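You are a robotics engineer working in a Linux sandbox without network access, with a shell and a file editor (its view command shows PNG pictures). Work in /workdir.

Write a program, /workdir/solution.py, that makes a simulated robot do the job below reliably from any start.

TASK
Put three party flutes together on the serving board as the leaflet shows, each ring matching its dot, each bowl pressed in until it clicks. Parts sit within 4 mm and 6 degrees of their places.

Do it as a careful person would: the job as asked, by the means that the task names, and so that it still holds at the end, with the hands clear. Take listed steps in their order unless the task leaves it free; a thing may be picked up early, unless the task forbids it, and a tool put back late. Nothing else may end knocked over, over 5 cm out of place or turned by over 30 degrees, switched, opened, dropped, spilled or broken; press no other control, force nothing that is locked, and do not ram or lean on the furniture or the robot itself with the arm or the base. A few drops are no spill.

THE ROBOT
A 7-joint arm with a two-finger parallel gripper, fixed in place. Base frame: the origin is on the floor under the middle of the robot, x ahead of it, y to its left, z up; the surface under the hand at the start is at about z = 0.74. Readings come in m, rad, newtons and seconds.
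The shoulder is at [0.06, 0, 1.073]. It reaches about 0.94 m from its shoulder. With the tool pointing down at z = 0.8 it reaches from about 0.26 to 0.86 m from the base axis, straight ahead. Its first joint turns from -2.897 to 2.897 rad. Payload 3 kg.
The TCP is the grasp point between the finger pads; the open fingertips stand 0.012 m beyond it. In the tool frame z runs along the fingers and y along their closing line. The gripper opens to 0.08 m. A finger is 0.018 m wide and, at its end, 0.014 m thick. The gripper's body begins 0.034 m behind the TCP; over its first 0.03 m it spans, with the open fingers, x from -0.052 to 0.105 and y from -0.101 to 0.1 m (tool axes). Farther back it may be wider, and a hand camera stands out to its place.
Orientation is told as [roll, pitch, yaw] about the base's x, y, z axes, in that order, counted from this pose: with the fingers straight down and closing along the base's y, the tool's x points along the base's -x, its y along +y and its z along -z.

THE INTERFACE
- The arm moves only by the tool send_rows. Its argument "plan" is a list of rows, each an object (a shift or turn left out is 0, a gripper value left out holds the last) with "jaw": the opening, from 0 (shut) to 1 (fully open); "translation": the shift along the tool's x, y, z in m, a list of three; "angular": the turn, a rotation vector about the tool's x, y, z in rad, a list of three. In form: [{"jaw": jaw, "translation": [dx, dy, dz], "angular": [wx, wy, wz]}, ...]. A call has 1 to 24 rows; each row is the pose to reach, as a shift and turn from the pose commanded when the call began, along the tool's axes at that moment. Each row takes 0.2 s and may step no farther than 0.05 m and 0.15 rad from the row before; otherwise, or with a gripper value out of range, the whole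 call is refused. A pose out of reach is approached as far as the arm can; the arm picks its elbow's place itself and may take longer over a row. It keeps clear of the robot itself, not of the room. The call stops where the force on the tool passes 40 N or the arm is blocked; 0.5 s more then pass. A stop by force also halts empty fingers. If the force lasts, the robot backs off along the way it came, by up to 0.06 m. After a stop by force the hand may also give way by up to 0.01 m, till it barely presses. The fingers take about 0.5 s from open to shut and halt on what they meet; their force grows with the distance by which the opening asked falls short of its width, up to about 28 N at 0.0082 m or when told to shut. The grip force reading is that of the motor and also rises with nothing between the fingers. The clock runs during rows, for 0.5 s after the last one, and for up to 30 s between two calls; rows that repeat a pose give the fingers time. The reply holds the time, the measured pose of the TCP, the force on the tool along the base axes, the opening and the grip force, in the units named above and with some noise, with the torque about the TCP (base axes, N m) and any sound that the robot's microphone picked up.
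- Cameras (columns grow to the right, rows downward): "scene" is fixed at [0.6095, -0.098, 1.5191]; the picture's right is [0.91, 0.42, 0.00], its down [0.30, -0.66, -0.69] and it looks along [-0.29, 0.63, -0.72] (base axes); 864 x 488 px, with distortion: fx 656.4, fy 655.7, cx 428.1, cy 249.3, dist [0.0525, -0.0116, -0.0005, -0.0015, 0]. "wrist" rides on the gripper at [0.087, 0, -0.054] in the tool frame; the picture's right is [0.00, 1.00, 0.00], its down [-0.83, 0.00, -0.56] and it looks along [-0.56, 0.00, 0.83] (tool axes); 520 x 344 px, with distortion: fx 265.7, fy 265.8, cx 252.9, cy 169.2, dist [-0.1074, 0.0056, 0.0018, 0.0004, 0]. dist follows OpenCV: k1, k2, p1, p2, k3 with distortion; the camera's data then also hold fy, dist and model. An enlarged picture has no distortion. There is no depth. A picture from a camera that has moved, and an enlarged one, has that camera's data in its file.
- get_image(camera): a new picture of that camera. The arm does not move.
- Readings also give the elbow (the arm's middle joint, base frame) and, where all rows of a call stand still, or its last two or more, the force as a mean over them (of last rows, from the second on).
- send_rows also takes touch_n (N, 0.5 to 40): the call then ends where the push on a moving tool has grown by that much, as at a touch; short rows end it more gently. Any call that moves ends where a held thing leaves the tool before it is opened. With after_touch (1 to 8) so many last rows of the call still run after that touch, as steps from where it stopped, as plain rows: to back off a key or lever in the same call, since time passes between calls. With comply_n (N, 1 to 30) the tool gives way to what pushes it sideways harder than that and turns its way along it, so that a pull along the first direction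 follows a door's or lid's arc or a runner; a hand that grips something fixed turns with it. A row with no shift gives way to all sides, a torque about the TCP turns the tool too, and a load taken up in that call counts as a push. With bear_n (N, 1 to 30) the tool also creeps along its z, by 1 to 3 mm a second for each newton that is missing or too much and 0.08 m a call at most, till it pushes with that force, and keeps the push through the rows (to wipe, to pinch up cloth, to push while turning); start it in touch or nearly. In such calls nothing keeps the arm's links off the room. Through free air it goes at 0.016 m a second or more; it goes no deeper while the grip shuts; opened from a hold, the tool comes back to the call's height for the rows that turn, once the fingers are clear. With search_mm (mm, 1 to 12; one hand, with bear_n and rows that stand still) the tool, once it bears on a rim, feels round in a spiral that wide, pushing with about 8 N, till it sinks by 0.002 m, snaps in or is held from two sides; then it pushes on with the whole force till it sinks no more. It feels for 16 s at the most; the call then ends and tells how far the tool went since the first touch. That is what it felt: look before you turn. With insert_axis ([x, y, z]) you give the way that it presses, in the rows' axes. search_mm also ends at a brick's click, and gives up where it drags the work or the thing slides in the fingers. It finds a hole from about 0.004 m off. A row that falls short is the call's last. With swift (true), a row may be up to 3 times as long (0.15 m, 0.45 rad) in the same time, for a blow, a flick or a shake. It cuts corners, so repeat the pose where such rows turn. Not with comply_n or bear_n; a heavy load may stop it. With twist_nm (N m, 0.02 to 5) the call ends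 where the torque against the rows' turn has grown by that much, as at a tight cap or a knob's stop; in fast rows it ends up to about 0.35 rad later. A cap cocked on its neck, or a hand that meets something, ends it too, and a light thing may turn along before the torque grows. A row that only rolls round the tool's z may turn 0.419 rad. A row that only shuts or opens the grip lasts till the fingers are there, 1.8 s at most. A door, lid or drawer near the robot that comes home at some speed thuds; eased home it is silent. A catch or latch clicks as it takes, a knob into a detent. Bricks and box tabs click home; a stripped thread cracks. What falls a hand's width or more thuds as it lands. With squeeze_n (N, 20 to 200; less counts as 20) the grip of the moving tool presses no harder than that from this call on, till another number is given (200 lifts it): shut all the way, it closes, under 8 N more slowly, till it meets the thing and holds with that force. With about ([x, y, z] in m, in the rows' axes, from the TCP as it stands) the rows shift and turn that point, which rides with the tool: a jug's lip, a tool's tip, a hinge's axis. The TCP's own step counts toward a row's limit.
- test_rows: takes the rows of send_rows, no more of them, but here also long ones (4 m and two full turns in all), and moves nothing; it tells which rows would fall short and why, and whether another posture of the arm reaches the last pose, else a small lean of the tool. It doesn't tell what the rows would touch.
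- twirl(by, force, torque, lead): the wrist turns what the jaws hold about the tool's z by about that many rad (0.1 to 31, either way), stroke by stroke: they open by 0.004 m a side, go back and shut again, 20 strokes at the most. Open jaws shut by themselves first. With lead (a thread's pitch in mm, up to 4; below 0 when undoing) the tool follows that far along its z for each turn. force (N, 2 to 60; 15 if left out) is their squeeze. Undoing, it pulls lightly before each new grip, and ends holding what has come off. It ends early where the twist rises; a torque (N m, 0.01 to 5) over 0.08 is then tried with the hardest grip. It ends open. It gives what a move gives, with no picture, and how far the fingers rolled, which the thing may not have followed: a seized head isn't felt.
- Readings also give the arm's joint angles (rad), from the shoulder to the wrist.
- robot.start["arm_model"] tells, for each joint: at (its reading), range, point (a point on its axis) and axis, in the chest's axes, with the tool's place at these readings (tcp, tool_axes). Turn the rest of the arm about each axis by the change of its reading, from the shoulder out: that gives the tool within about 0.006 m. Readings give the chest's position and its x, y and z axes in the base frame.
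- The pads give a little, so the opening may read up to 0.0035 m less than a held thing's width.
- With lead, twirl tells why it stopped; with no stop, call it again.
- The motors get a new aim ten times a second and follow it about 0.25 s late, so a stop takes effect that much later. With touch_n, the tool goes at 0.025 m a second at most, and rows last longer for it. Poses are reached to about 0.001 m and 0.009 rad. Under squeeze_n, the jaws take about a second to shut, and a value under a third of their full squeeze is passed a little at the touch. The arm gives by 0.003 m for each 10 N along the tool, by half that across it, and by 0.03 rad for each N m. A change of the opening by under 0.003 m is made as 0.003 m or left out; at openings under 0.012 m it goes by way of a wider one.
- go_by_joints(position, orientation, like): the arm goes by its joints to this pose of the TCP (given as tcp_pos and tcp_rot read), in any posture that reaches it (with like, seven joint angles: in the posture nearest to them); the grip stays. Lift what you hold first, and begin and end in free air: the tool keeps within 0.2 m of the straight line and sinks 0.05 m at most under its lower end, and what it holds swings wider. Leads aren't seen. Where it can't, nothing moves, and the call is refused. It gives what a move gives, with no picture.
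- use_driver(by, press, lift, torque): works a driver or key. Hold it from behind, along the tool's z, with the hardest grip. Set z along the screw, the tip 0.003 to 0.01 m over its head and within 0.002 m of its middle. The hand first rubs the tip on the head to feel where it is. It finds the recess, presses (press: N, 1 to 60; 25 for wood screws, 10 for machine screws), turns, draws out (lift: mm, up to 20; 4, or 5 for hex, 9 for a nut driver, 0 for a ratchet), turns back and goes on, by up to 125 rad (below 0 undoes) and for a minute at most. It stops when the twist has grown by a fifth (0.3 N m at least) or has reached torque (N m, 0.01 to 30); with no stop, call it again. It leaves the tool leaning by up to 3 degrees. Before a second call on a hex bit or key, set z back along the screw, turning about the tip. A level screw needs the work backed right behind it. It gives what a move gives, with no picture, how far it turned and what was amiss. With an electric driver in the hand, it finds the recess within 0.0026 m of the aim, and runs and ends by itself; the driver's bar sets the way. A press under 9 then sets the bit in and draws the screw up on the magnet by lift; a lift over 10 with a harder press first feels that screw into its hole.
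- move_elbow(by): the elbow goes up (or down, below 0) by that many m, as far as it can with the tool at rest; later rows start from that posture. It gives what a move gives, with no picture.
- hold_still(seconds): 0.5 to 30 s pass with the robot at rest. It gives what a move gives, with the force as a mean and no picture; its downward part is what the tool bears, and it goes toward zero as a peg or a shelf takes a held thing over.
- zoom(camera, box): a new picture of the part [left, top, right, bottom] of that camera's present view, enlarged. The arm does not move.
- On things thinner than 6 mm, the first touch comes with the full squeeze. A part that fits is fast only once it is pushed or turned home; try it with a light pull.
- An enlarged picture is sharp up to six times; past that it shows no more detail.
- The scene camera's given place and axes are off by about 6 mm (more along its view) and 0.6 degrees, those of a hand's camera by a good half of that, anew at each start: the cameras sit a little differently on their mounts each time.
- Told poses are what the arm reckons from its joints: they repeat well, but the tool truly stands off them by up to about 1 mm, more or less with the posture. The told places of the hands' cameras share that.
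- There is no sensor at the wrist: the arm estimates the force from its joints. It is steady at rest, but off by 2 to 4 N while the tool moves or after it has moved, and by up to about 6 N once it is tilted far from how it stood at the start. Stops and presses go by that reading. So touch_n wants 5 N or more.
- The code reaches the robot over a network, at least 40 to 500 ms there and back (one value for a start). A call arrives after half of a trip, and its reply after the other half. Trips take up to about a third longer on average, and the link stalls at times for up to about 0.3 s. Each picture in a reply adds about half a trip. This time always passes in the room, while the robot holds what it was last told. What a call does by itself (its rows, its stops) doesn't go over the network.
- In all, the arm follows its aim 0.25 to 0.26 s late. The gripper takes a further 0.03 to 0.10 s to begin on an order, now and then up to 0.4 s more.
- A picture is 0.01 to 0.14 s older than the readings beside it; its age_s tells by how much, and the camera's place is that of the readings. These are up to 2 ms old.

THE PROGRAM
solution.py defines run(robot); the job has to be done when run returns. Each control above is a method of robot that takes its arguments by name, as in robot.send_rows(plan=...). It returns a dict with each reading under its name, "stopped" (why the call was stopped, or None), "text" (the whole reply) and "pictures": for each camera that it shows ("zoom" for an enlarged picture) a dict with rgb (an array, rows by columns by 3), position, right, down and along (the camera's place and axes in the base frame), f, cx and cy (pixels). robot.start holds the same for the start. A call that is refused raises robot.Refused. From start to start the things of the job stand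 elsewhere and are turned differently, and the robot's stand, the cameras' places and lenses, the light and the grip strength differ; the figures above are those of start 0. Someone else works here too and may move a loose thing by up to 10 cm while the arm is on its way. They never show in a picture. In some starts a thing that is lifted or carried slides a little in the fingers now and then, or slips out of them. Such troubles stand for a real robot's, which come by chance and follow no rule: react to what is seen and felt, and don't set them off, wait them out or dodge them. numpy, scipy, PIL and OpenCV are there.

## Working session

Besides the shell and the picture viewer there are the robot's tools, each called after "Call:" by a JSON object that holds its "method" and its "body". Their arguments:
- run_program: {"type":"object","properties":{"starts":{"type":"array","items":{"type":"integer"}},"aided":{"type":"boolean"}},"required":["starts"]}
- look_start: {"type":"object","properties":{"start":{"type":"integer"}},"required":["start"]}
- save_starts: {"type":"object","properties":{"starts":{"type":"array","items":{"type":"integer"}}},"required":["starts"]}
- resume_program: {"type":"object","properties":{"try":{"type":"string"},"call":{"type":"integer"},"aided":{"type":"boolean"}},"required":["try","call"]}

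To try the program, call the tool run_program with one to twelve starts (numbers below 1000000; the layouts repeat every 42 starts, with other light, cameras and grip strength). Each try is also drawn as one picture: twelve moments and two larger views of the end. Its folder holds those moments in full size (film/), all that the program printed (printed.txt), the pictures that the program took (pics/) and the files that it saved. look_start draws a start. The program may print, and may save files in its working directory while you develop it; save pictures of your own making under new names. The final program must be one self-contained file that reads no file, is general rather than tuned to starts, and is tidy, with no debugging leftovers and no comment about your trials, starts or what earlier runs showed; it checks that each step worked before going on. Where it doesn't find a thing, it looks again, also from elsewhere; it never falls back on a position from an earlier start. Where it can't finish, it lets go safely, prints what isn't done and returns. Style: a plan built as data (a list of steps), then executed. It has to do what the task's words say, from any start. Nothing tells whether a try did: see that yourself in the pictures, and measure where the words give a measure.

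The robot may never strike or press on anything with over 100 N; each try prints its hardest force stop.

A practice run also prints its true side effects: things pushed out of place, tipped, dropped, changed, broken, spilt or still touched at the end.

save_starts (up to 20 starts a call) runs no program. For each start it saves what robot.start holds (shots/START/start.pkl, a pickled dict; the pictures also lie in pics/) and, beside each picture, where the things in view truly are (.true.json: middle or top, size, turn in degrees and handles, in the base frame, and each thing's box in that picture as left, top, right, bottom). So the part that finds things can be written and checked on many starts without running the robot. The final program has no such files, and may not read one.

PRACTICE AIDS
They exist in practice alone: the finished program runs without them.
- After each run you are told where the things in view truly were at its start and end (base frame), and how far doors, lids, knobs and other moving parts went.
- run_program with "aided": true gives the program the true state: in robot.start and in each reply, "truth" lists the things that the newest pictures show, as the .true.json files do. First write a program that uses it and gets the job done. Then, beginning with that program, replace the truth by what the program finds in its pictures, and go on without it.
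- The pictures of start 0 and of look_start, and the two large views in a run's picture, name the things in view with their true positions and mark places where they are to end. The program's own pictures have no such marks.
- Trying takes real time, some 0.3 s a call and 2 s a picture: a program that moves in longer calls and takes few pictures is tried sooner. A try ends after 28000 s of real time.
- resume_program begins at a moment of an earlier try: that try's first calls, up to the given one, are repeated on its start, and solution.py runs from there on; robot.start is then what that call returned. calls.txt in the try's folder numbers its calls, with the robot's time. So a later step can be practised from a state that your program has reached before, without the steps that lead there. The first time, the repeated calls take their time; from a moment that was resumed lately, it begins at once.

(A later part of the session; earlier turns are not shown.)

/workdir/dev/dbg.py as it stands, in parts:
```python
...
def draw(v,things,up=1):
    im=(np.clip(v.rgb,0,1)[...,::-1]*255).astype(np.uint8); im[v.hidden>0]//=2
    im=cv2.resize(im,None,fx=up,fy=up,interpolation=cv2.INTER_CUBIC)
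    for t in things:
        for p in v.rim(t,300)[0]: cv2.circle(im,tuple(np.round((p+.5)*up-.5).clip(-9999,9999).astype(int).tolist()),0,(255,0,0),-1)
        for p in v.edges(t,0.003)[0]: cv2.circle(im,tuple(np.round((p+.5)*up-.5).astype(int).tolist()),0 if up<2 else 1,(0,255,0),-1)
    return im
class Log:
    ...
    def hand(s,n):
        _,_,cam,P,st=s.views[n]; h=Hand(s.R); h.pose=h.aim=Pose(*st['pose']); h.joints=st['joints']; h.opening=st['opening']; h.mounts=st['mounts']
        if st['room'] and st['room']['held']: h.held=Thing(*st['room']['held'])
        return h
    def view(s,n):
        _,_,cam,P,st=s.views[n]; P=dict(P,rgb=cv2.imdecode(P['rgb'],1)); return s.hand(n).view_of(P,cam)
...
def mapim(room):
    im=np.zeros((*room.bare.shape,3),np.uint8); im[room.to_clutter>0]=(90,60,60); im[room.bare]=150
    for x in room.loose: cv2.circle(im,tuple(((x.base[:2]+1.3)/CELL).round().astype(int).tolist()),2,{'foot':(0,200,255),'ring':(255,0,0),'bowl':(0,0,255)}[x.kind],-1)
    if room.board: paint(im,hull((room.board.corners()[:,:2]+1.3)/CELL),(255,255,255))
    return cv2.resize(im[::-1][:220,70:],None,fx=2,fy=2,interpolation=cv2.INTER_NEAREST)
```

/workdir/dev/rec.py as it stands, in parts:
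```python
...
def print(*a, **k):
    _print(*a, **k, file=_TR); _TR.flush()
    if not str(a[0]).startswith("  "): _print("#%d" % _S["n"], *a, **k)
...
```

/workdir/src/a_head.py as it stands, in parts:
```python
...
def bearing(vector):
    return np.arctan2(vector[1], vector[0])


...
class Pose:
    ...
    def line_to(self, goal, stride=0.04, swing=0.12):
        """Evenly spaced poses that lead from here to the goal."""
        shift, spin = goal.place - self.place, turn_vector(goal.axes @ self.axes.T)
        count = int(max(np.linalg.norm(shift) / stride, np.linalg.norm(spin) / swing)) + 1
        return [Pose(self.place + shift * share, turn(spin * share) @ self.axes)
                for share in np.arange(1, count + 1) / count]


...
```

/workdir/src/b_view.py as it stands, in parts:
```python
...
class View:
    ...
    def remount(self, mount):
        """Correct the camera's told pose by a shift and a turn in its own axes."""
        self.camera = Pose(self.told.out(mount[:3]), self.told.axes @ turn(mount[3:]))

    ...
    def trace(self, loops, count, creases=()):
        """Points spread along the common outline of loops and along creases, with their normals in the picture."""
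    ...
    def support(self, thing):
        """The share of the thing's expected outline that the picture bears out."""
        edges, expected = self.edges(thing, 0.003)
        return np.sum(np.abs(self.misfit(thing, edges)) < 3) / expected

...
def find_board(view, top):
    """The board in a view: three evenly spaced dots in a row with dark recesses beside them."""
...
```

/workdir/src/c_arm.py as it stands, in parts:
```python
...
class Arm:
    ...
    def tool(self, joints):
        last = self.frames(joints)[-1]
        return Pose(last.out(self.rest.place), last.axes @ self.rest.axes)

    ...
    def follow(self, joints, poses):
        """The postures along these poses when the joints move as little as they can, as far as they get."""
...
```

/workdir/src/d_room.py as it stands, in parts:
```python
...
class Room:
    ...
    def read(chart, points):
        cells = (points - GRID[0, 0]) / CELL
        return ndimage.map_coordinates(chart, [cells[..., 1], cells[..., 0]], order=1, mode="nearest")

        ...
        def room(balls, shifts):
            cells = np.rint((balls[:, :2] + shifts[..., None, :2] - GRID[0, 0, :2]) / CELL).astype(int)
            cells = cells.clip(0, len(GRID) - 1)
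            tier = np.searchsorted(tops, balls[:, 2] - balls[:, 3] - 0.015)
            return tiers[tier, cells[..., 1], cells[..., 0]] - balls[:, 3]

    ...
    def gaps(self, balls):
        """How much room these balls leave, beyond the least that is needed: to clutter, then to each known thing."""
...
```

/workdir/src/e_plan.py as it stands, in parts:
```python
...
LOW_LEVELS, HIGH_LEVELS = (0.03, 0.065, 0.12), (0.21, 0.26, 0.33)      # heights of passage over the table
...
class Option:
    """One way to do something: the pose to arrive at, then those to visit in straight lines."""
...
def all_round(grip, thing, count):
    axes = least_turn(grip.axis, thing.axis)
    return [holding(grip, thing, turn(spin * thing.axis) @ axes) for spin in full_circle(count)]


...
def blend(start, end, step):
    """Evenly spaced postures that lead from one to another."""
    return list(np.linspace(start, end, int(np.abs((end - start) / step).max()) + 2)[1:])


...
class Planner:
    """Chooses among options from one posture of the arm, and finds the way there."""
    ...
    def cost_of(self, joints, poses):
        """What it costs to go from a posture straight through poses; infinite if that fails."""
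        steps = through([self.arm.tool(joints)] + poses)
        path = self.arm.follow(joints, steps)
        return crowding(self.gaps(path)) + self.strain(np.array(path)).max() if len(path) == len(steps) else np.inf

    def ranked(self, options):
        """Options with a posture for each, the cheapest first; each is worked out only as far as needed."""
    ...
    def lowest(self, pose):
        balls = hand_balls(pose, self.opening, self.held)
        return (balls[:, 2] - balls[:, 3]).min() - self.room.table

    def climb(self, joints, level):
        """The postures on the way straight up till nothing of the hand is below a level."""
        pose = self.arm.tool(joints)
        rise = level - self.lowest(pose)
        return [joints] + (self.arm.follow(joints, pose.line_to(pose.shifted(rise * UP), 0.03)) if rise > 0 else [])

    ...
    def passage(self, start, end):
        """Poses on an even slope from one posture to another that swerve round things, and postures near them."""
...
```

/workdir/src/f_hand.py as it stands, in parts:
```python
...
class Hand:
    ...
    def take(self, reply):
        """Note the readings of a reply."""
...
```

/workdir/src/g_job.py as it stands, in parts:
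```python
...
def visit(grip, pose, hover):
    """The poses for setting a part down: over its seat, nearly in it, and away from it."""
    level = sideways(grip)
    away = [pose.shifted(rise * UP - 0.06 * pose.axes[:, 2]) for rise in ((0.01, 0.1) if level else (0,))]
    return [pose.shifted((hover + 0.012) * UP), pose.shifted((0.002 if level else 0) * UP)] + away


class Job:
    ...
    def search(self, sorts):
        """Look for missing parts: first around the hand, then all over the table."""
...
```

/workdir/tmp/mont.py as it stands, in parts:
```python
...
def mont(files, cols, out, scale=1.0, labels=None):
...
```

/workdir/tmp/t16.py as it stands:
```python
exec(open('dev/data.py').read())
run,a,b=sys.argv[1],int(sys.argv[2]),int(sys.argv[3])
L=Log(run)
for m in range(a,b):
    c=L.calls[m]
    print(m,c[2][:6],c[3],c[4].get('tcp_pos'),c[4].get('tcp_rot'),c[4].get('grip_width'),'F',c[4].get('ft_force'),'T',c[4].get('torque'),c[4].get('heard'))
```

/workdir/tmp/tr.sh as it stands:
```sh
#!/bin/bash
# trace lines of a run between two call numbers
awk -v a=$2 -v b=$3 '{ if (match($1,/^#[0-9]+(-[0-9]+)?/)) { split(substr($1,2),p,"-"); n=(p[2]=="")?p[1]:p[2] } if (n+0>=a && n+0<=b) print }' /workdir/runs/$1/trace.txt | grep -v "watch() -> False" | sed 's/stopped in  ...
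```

```bash
cd /workdir && tmp/tr.sh 025_start88 200 262 170| grep -v "plan(\[100\|sits" ; echo; tmp/tr.sh 025_start103 235 262 170 | grep -v "plan(\[100\|sits" | head -12; echo;  tmp/tr.sh 025_start105 190 197 170 | grep -v "plan(\[100\|sits"; grep -h -B2 -A1 "passed its limit" runs/025_*/trace.txt | cut -c1-200
```

```text
#200 stop=row 10: TOUCH heard=None F=[-0.4, -0.9, 0.7]
#199-200 t=320 cpu=0.0 lower(ring/purple@[0.4601 0.1348 0.7597]^[0. 0. 1.], 0.0000) -> 0.0001 [-0.4 -0.9  0.7]
#176-203 t=322 cpu=3.5 fit_part(ring, purple) -> None 
#203-203 t=322 cpu=0.6 plan([144], 0.0800) -> Route(joints=False n=19 rise=5 z=[ 0.5  -0.87 -0.  ]) 
#203-215 t=346 cpu=1.8 pick([3 bowl], [1 bowl]) -> True w=0.0442 q=[-0.41  0.71  0.12  2.38 -2.41  1.57 -0.1 ]
#215-215 t=346 cpu=3.3 plan([48]) -> None 
#215-215 t=346 cpu=3.3 carry([1 bowl], 0.0170) -> None q=[-0.41  0.71  0.12  2.38 -2.41  1.57 -0.1 ]
#215-215 t=346 cpu=0.6 plan([608]) -> Route(joints=False n=9 rise=2 z=[ 0.5  -0.87 -0.  ]) 
#220-221 t=356 cpu=1.0 check_grip() -> None bowl/pink@[-0.0545 -0.      0.0021]^[ 1.     0.    -0.003]
#215-225 t=361 cpu=1.7 carry([36 bowl], 0.0060) -> bowl/pink@[ 0.53   -0.28    0.7397]^[0. 0. 1.] q=[-0.42  0.69  0.12  2.39 -2.42  1.57 -0.1 ]
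#226 stop=row 4: TOUCH heard=None F=[1.4, 0.2, -3.9]
#225-226 t=362 cpu=0.0 lower(bowl/pink@[ 0.53   -0.28    0.7397]^[0. 0. 1.], 0.0120) -> 0.0006 [ 1.4  0.2 -3.9]
#215-229 t=365 cpu=1.9 put_aside() -> None 
#203-229 t=365 fit_part(bowl, red) RAISED
put the bowl at the red dot: the bowl did not go into its place
#229-234 t=378 cpu=2.3 inspect_board() -> None board [0.5443 0.1072 0.7577] 155.05 ('red', 'teal', 'purple')
#234-234 t=378 cpu=0.7 plan([144], 0.0800) -> Route(joints=False n=41 rise=0 z=[ 0.5  -0.87 -0.  ]) 
#234-245 t=403 cpu=1.8 pick([3 bowl], [1 bowl]) -> True w=0.0442 q=[-0.41  0.71  0.12  2.38 -2.42  1.57 -0.1 ]
#245-245 t=403 cpu=3.7 plan([48]) -> None 
#245-245 t=403 cpu=3.7 carry([1 bowl], 0.0170) -> None q=[-0.41  0.71  0.12  2.38 -2.42  1.57 -0.1 ]
#245-245 t=403 cpu=0.6 plan([608]) -> Route(joints=False n=9 rise=2 z=[ 0.5  -0.87 -0.  ]) 
#250-251 t=413 cpu=1.1 check_grip() -> None bowl/pink@[-0.0545 -0.      0.0011]^[ 1.    -0.    -0.001]
#245-255 t=418 cpu=1.8 carry([36 bowl], 0.0060) -> bowl/pink@[ 0.53   -0.28    0.7397]^[0. 0. 1.] q=[-0.41  0.69  0.12  2.38 -2.42  1.57 -0.11]
#256 stop=row 5: TOUCH heard=None F=[1.6, 0.2, -3.4]
#255-256 t=420 cpu=0.0 lower(bowl/pink@[ 0.53   -0.28    0.7397]^[0. 0. 1.], 0.0120) -> 0.0002 [ 1.6  0.2 -3.4]
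#245-259 t=422 cpu=1.9 put_aside() -> None 
#234-259 t=422 fit_part(bowl, red) RAISED
put the bowl at the red dot: the bowl did not go into its place

#236-237 t=356 cpu=1.0 check_grip() -> None bowl/pink@[-0.0558 -0.      0.0038]^[ 1.    -0.    -0.003]
#224-240 t=360 cpu=3.4 carry([1 bowl], 0.0170) -> bowl/pink@[0.3927 0.5056 0.927 ]^[-0. -0. -1.] q=[ 2.03  1.55 -1.19  1.31 -0.09  1.66  1.94]
#240-241 t=362 cpu=0.0 lower(bowl/pink@[0.3927 0.5056 0.927 ]^[-0. -0. -1.], 0.0010) -> -0.0016 [-2.5 -1.9 -1.7]
#241-243 t=364 cpu=0.0 press(('bowl', 'red'), 0.0004) -> -0.2000 [-2.2 -1.8  0. ]
#243-244 t=364 cpu=1.0 check_grip() -> None bowl/pink@[-0.0556 -0.      0.0038]^[ 1.    -0.    -0.004]
#245-245 t=366 cpu=1.7 plan([608]) -> Route(joints=True n=11 rise=1 z=[ 0.87  0.5  -0.  ]) 
#260-261 t=386 cpu=1.1 check_grip() -> None bowl/pink@[-0.0565  0.      0.003 ]^[ 1.    -0.    -0.003]

#181-192 t=306 cpu=1.8 pick([1 ring], [7 ring]) -> True w=0.0300 q=[ 0.1   0.75 -0.52  1.96  0.7   0.85  0.16]
#192-192 t=306 cpu=12.5 plan([48]) -> None 
#192-192 t=306 cpu=12.5 carry([1 ring], 0.0290) -> None q=[ 0.1   0.75 -0.52  1.96  0.7   0.85  0.16]
#192-192 t=306 cpu=1.2 plan([1632]) -> Route(joints=False n=22 rise=7 z=[-0.    0.24 -0.97]) 
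   #33-33 t=59 cpu=1.5 plan([504], 0.0400) -> Route(joints=False n=7 rise=3 z=[ 0. -0. -1.]) 
   #35-37 t=70 cpu=0.3 watch() -> False 
      #42 stop=stopped in row 1: the force on the tool passed its limit at 40 N (the readings are from after the stop); the commanded pose is now the measured one heard=None F=[-0.4, 0.9, 2.4]
   #33-42 t=78 cpu=2.4 pick([3 foot], [7 foot]) -> True w=0.0156 q=[ 0.45  0.48 -0.2   2.39  0.31  0.29 -2.38]
```

View /workdir/runs/025_start88/film.png

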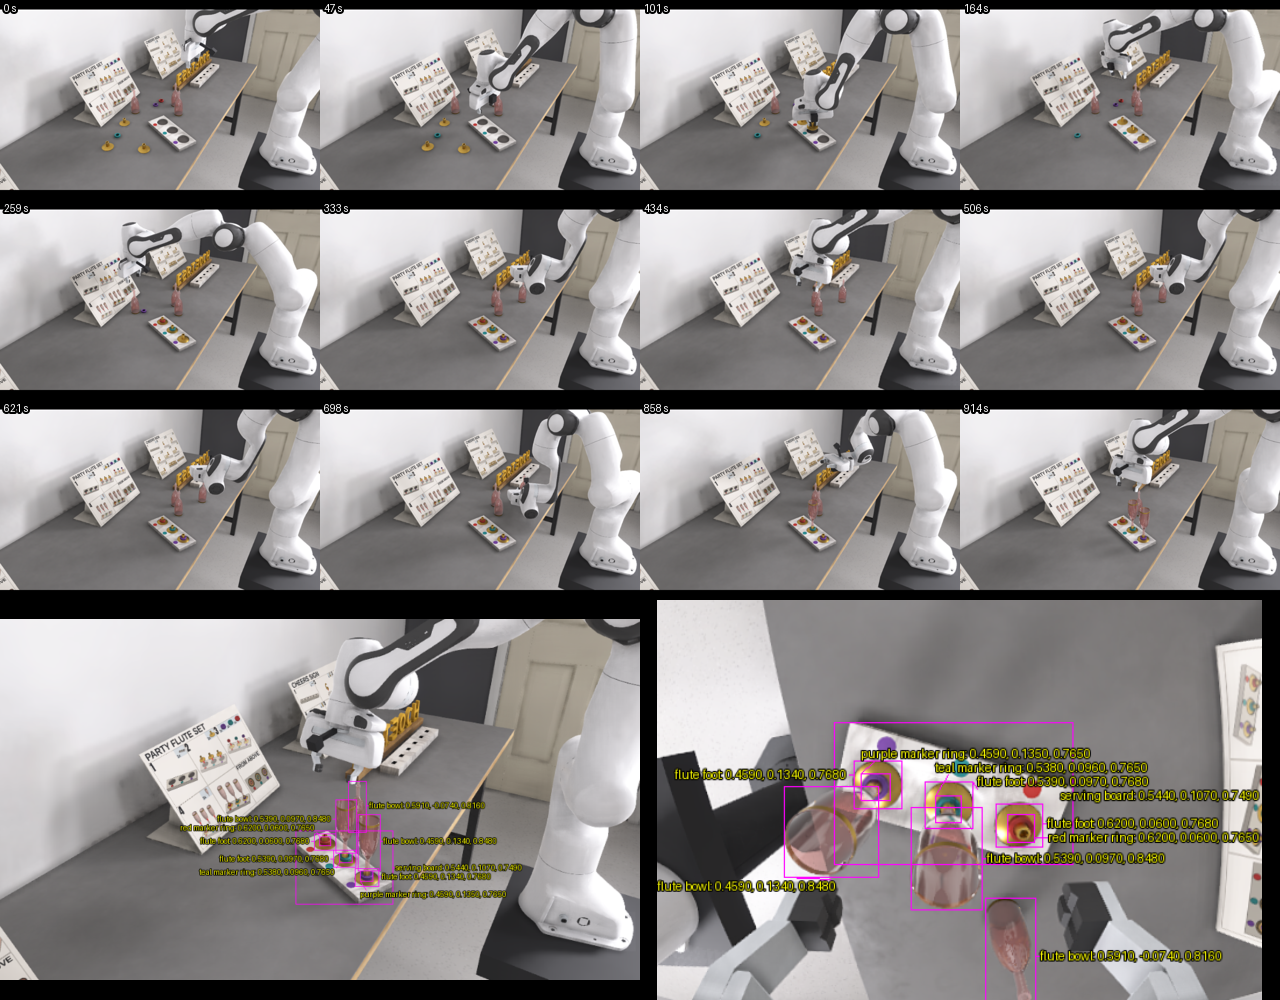

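```bash
cd /workdir && cat > tmp/t24.py <<'EOF'
exec(open('dev/data.py').read())
run,m,kind,col,hover=sys.argv[1],int(sys.argv[2]),sys.argv[3],sys.argv[4],float(sys.argv[5])
L=Log(run); n=min(k for k in L.views if k>m)
r=L.room(n); h=L.hand(n); h.take(L.calls[m][4]); h.aim=h.pose
print([t.base for t in r.loose])
seat=r.board.seat(kind,col); arm=h.arm
cv2.imwrite('tmp/a.png',mapim(r))
opts=[Option(0,visit(h.held,pose,hover),seat) for pose in all_round(h.held,seat,48)]
loose=list(r.loose)
for skip in loose+[None]:
    r.loose=[t for t in loose if t is not skip]
    P=Planner(h.arm,r,h.joints,h.opening+0.016,h.held)
    R=list(P.ranked(opts)); print('without',skip and skip.base,len(R),[(round(c,2),round(np.degrees(bearing(o.poses[0].axes[:,2])))) for c,o,g in R[:6]])
for k,(cost,o,goal) in enumerate(R[:3]):
    print('goal',cost,goal,o.poses[0].axes[:,2])
    for level in LOW_LEVELS+HIGH_LEVELS:
        rise, top = P.climb(P.joints, level), P.climb(goal, level)[-1]
        poses, postures = P.passage(rise[-1], top)
        descent = poses[-1].line_to(o.poses[0], 0.03)
        at_ends = P.gaps([rise[-1], top], P.held)
        path=arm.follow(rise[-1], poses)
        stops = [arm.follow(joints, [pose]) for joints, pose in zip(postures, poses)][::-4][::-1]
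        print('  ',level,'%.2f %.2f'%(P.lowest(arm.tool(rise[-1])),P.lowest(arm.tool(top))),len(path),len(poses),''.join('01'[bool(s)] for s in stops),end=' ')
        if all(stops):
            crossing = [joints for joints, in stops]
            path = [joints for a, b in zip(rise[-1:] + crossing, crossing) for joints in blend(a, b, 0.06)]
            down=arm.follow(path[-1],descent)
            print((P.gaps(path,P.held)-np.clip(at_ends-0.004,0.002,0.02)).round(3),len(down),len(descent),down and '%.3f %.2f'%(P.gaps(down,P.held).min(),P.cost_of(down[-1],o.poses)),end='')
        print()
EOF
python3 tmp/t24.py 025_start88 215 bowl red 0.017 | sed 's/np.float64//g'; python3 tmp/t24.py 025_start105 192 ring red 0.029 | sed 's/np.float64//g'
```

```text
[array([ 0.6529, -0.1522,  0.7397]), array([ 0.5901, -0.0735,  0.7397])]
without [ 0.6529 -0.1522  0.7397] 1 [((5.32), 0)]
without [ 0.5901 -0.0735  0.7397] 27 [((1.31), 53), ((1.34), 53), ((1.37), 53), ((1.39), 60), ((1.43), 45), ((1.51), 60)]
without None 1 [((5.32), 0)]
goal 5.315294371880702 [ 1.3713  0.7995 -1.0337  2.5111 -2.7041  1.1358 -2.6069] [1.     0.     0.0025]
   0.03 0.03 0.05 39 44 11111111111 [-0.001  0.01   0.633  0.01   0.015  0.004  0.016 -0.001  0.002  0.027 -0.002  0.004  0.025] 1 1 0.013 5.32
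   0.065 0.07 0.07 40 44 11111111111 [ 0.016  0.039  0.633  0.02   0.026  0.001  0.003 -0.002 -0.006  0.012  0.008  0.005  0.028] 1 1 0.013 5.32
   0.12 0.12 0.12 16 38 1111001111 
   0.21 0.21 0.11 30 34 111111111 [ 0.041  0.084  0.636  0.065  0.021 -0.004  0.059  0.021  0.021  0.083  0.047  0.042  0.035] 2 2 0.013 5.36
   0.26 0.26 0.11 29 35 111111101 
   0.33 0.33 0.11 26 33 111111101 
[array([ 0.4684, -0.1169,  0.7391]), array([ 0.5915, -0.0896,  0.7391]), array([ 0.4844, -0.1967,  0.7391])]
without [ 0.4684 -0.1169  0.7391] 7 [((5.88), 0), ((6.28), 23), ((6.32), -8), ((6.49), 0), ((6.5), 23), ((6.61), 15)]
without [ 0.5915 -0.0896  0.7391] 7 [((5.88), 0), ((6.28), 23), ((6.32), -8), ((6.49), 0), ((6.5), 23), ((6.61), 15)]
without [ 0.4844 -0.1967  0.7391] 7 [((5.88), 0), ((6.28), 23), ((6.32), -8), ((6.49), 0), ((6.5), 23), ((6.61), 15)]
without None 7 [((5.88), 0), ((6.28), 23), ((6.32), -8), ((6.49), 0), ((6.5), 23), ((6.61), 15)]
goal 5.879599014678703 [-0.2633  0.0441  0.2101  2.8489 -2.5548 -0.007  -0.6408] [ 0.2416  0.     -0.9704]
   0.03 0.03 0.06 32 49 1111111111111 [-0.026  0.011  0.428  0.015 -0.037 -0.044  0.004  0.02   0.004  0.012  0.031  0.016  0.004] 1 1 0.013 5.88
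   0.065 0.07 0.06 50 50 1111111111111 [-0.008  0.043  0.399  0.025 -0.024 -0.031 -0.003 -0.003  0.004 -0.002  0.01   0.01  -0.006] 1 1 0.013 5.88
   0.12 0.12 0.09 27 48 111111110001 
   0.21 0.21 0.09 44 48 111111111101 
   0.26 0.26 0.09 44 48 111111111101 
   0.33 0.33 0.09 44 48 111111111101 
goal 6.27644832215964 [ 1.128   0.0331 -0.7225  2.8907  2.3547  0.0257  0.8048] [ 0.2232  0.0925 -0.9704]
   0.03 0.03 0.06 26 37 1111111111 [-0.014  0.009  0.315  0.001 -0.042 -0.046 -0.031 -0.003  0.004 -0.003  0.01   0.007  0.004] 1 1 0.013 6.28
   0.065 0.07 0.06 28 28 1111111 [ 0.001  0.044  0.334  0.025 -0.029 -0.041 -0.025 -0.003  0.004 -0.002  0.01   0.01   0.004] 1 1 0.013 6.28
   0.12 0.12 0.06 31 31 11111111 [ 0.     0.04   0.341  0.021 -0.014 -0.027 -0.003  0.007  0.004 -0.002  0.019  0.01   0.004] 1 1 0.013 6.28
   0.21 0.21 0.06 25 31 11111111 [-0.009  0.04   0.355  0.021  0.002  0.017  0.021  0.021  0.004  0.002  0.031  0.013  0.004] 1 1 0.013 6.28
   0.26 0.26 0.06 27 33 111111111 [-0.015  0.04   0.361  0.021  0.021  0.028  0.031  0.021  0.004  0.004  0.039  0.015  0.004] 1 1 0.013 6.28
   0.33 0.33 0.06 30 37 1111111111 [-0.023  0.04   0.37   0.021  0.059  0.051  0.085  0.025  0.004  0.007  0.049  0.017  0.004] 1 1 0.013 6.28
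goal 6.317331827305219 [-0.8802  0.0267  0.7745  2.9005 -2.3072  0.0328 -0.8143] [ 0.2395 -0.0315 -0.9704]
   0.03 0.03 0.06 34 47 111111111111 [-0.025  0.01   0.434  0.016 -0.033 -0.041  0.002  0.02   0.004  0.01   0.031  0.015 -0.001] 1 1 0.001 6.32
   0.065 0.07 0.06 42 50 1111111111111 [-0.003  0.043  0.421  0.025 -0.013 -0.036 -0.02  -0.003  0.004 -0.003  0.01   0.01  -0.002] 1 1 0.002 6.31
   0.12 0.12 0.06 46 52 1111111111111 [ 0.001  0.04   0.409  0.021  0.004 -0.028  0.004  0.007  0.004 -0.     0.018  0.012 -0.001] 1 1 0.001 6.32
   0.21 0.21 0.06 54 54 11111111111111 [ 0.022  0.04   0.408  0.021  0.     0.02   0.015  0.021  0.004  0.006  0.028  0.016 -0.005] 1 1 0.001 6.32
   0.26 0.26 0.06 54 54 11111111111111 [ 0.018  0.04   0.41   0.021  0.004  0.021  0.021  0.02   0.004  0.008  0.035  0.017 -0.008] 1 1 0.001 6.32
   0.33 0.33 0.06 54 54 11111111111111 [-0.016  0.04   0.402  0.021  0.017  0.021  0.041  0.02   0.004  0.01   0.046  0.02  -0.016] 1 1 0.001 6.32
```

```bash
cd /workdir && grep -h "calibrate_wrist() ->" runs/01[6-9]_*/trace.txt runs/02[045]_*/trace.txt | sed 's/.*board \[//; s/\].*//' | awk '{printf "%.1f\n", ($3-0.758)*1000}' | sort -n | tr '\n' ' '; echo; grep "calibrate\|lower\|press" runs/025_start103/trace.txt | cut -c1-170 | sed 's/cpu=... //' | head -40; python3 tmp/t16.py 025_start108 38 44
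```

```text
-1.0 -1.0 -0.9 -0.9 -0.7 -0.7 -0.6 -0.6 -0.6 -0.6 -0.5 -0.5 -0.4 -0.3 -0.3 -0.3 -0.3 -0.3 -0.2 -0.2 -0.2 -0.2 -0.1 -0.1 -0.1 -0.1 -0.1 0.0 0.0 0.0 0.0 0.0 0.1 0.1 0.1 0.1 0.1 0.1 0.1 0.2 0.2 0.2 0.2 0.2 0.2 0.2 0.2 0.3 0.3 0.4 0.4 0.4 0.4 0.4 0.4 0.4 0.5 0.6 0.6 0.6 0.6 0.7 0.8 0.9 1.1 1.8 1.8 3.0 
   #10-24 t=43 calibrate_wrist() -> None [-0.0013  0.0005 -0.0042 -0.0045  0.0121 -0.0172] board [0.3102 0.4731 0.761 ] -151.69 ('red', 'teal', 'purple')
   #24-25 t=43 calibrate_scene() -> None [-0.0119 -0.0019  0.0041  0.0142  0.0053  0.0063]
   #46-47 t=75 lower(foot/gold@[0.3927 0.5056 0.755 ]^[0. 0. 1.], 0.0010) -> -0.0001 [-0.8 -4.3 -0.4]
   #69-70 t=109 lower(foot/gold@[0.3152 0.4639 0.755 ]^[0. 0. 1.], 0.0010) -> -0.0007 [-1.  -0.6  0.3]
   #94-95 t=147 lower(foot/gold@[0.2377 0.4221 0.755 ]^[0. 0. 1.], 0.0010) -> 0.0004 [-0.7 -0.4 -0.2]
   #125-126 t=191 lower(ring/red@[0.3927 0.5056 0.763 ]^[0. 0. 1.], 0.0000) -> 0.0137 [-1.8 -2.9  0.8]
   #131-132 t=198 lower(ring/red@[0.3927 0.5056 0.763 ]^[0. 0. 1.], 0.0000) -> 0.0196 [-0.5 -0.6 -1. ]
   #137-138 t=205 lower(ring/red@[0.3927 0.5056 0.763 ]^[0. 0. 1.], 0.0000) -> 0.0165 [-1.8  0.2 -2. ]
   #141-142 t=210 lower(ring/red@[0.3927 0.5056 0.763 ]^[0. 0. 1.], 0.0000) -> 0.0174 [-1.  -3.1 -1.4]
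   #147-148 t=216 lower(ring/red@[0.3927 0.5056 0.763 ]^[0. 0. 1.], 0.0000) -> 0.0147 [-1.5 -3.5  0.3]
   #153-154 t=224 lower(ring/red@[0.3927 0.5056 0.763 ]^[0. 0. 1.], 0.0000) -> 0.0039 [ 0.  -3.3  0.9]
   #176-177 t=260 lower(ring/teal@[0.3152 0.4639 0.763 ]^[0. 0. 1.], 0.0000) -> 0.0003 [-1.8 -2.6 -0.5]
   #197-198 t=300 lower(ring/purple@[0.2377 0.4221 0.763 ]^[0. 0. 1.], 0.0000) -> 0.0011 [-2.1 -2.7  2.4]
   #240-241 t=362 lower(bowl/pink@[0.3927 0.5056 0.927 ]^[-0. -0. -1.], 0.0010) -> -0.0016 [-2.5 -1.9 -1.7]
   #241-243 t=364 press(('bowl', 'red'), 0.0004) -> -0.2000 [-2.2 -1.8  0. ]
   #265-266 t=393 lower(bowl/pink@[0.11  0.59  0.743]^[0. 0. 1.], 0.0120) -> -0.0008 [ 0.3 -3.1 -1. ]
   #294-295 t=445 lower(bowl/pink@[0.3927 0.5056 0.927 ]^[-0. -0. -1.], 0.0010) -> 0.0008 [-4.5 -1.3 -0.3]
   #295-303 t=453 press(('bowl', 'red'), 0.0028) -> 18.4000 [-2.6 -0.2 -0.3]
   #338-339 t=521 lower(bowl/pink@[0.3152 0.4639 0.927 ]^[-0. -0. -1.], 0.0010) -> 0.0014 [-2.9 -0.5 -3.2]
   #339-345 t=526 press(('bowl', 'teal'), 0.0034) -> 16.3000 [-3.2  0.9 -0.1]
   #372-373 t=574 lower(bowl/pink@[0.2377 0.4221 0.927 ]^[-0. -0. -1.], 0.0010) -> 0.0014 [-3.2  0.2  0.3]
   #373-378 t=578 press(('bowl', 'purple'), 0.0034) -> 16.8000 [-1.8  1.8  3.7]
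38 send_r {} [0.5354, 0.0979, 0.8204] [-0.002, 0.002, 2.36] 0.0402 F [-1.0, 0.0, 0.6] T [-0.16, 0.08, 0.01] None
39 get_im {'camera': 'wrist'} None None None F None T None None
40 send_r {'touch_n': 14} [0.5384, 0.0989, 0.7671] [-0.002, 0.002, 2.36] 0.0402 F [-1.5, -0.2, 2.8] T [-0.15, 0.13, 0.05] None
41 send_r {'touch_n': 14} [0.5377, 0.0981, 0.7651] [-0.002, 0.002, 2.351] 0.0402 F [-0.3, -0.4, 2.8] T [-0.11, 0.18, 0.01] None
42 send_r {} [0.5376, 0.098, 0.7651] [0.0, 0.002, 2.351] 0.0156 F [-0.4, 0.9, 2.4] T [-0.22, 0.17, 0.02] None
43 send_r {} [0.5376, 0.0978, 0.7952] [-0.002, 0.002, 2.351] 0.0156 F [-2.3, -0.6, 0.0] T [0.11, -0.09, 0.01] None
```

```bash
cd /workdir && cat > tmp/t25.py <<'EOF'
exec(open('dev/data.py').read())
print(Log('025_start108').calls[42][4]['gripper_force'],Log('025_start108').calls[43][4]['gripper_force'])
import re
bad=[]
for f in sorted(glob.glob('runs/01[6-9]_*/trace.txt')+glob.glob('runs/02[045]_*/trace.txt')):
    m=re.search(r'#(\d+)-(\d+) .*calibrate_wrist\(\) ->.*board \[(.*?)\]',open(f).read())
    if m and abs(float(m[3].split()[2])-0.758)>0.0015: bad.append((f.split('/')[1],int(m[1]),int(m[2])))
ims=[]
for run,a,b in bad:
    L=Log(run); n=min(k for k in L.views if k>b); r=L.room(n); mt=L.hand(n).mounts['wrist']
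    for k in sorted(L.views):
        if a<k<=b:
            v=L.view(k); fb=find_board(v,0.758); v.remount(mt)
            print(run,k,bool(fb),[round(v.support(d),2) for d in r.board.dots]); ims.append(draw(v,r.board.dots))
mont(ims,4,'tmp/a.png')
EOF
python3 tmp/t25.py | sed 's/np.float64//g'
```

```text
27.9 0.5
019_start65 16 True [(1.0), (1.0), (1.0)]
019_start65 19 True [(1.0), (1.0), (1.0)]
019_start65 23 True [(1.0), (1.0), (1.0)]
019_start65 27 True [(1.0), (1.0), (1.0)]
025_start102 21 True [(1.0), (1.0), (1.0)]
025_start102 24 True [(1.0), (1.0), (1.0)]
025_start102 28 True [(1.0), (1.0), (1.0)]
025_start102 32 True [(1.0), (1.0), (1.0)]
025_start103 13 True [(1.0), (1.0), (1.0)]
025_start103 16 True [(1.0), (1.0), (1.0)]
025_start103 20 True [(1.0), (1.0), (1.0)]
025_start103 24 True [(1.0), (1.0), (1.0)]
```

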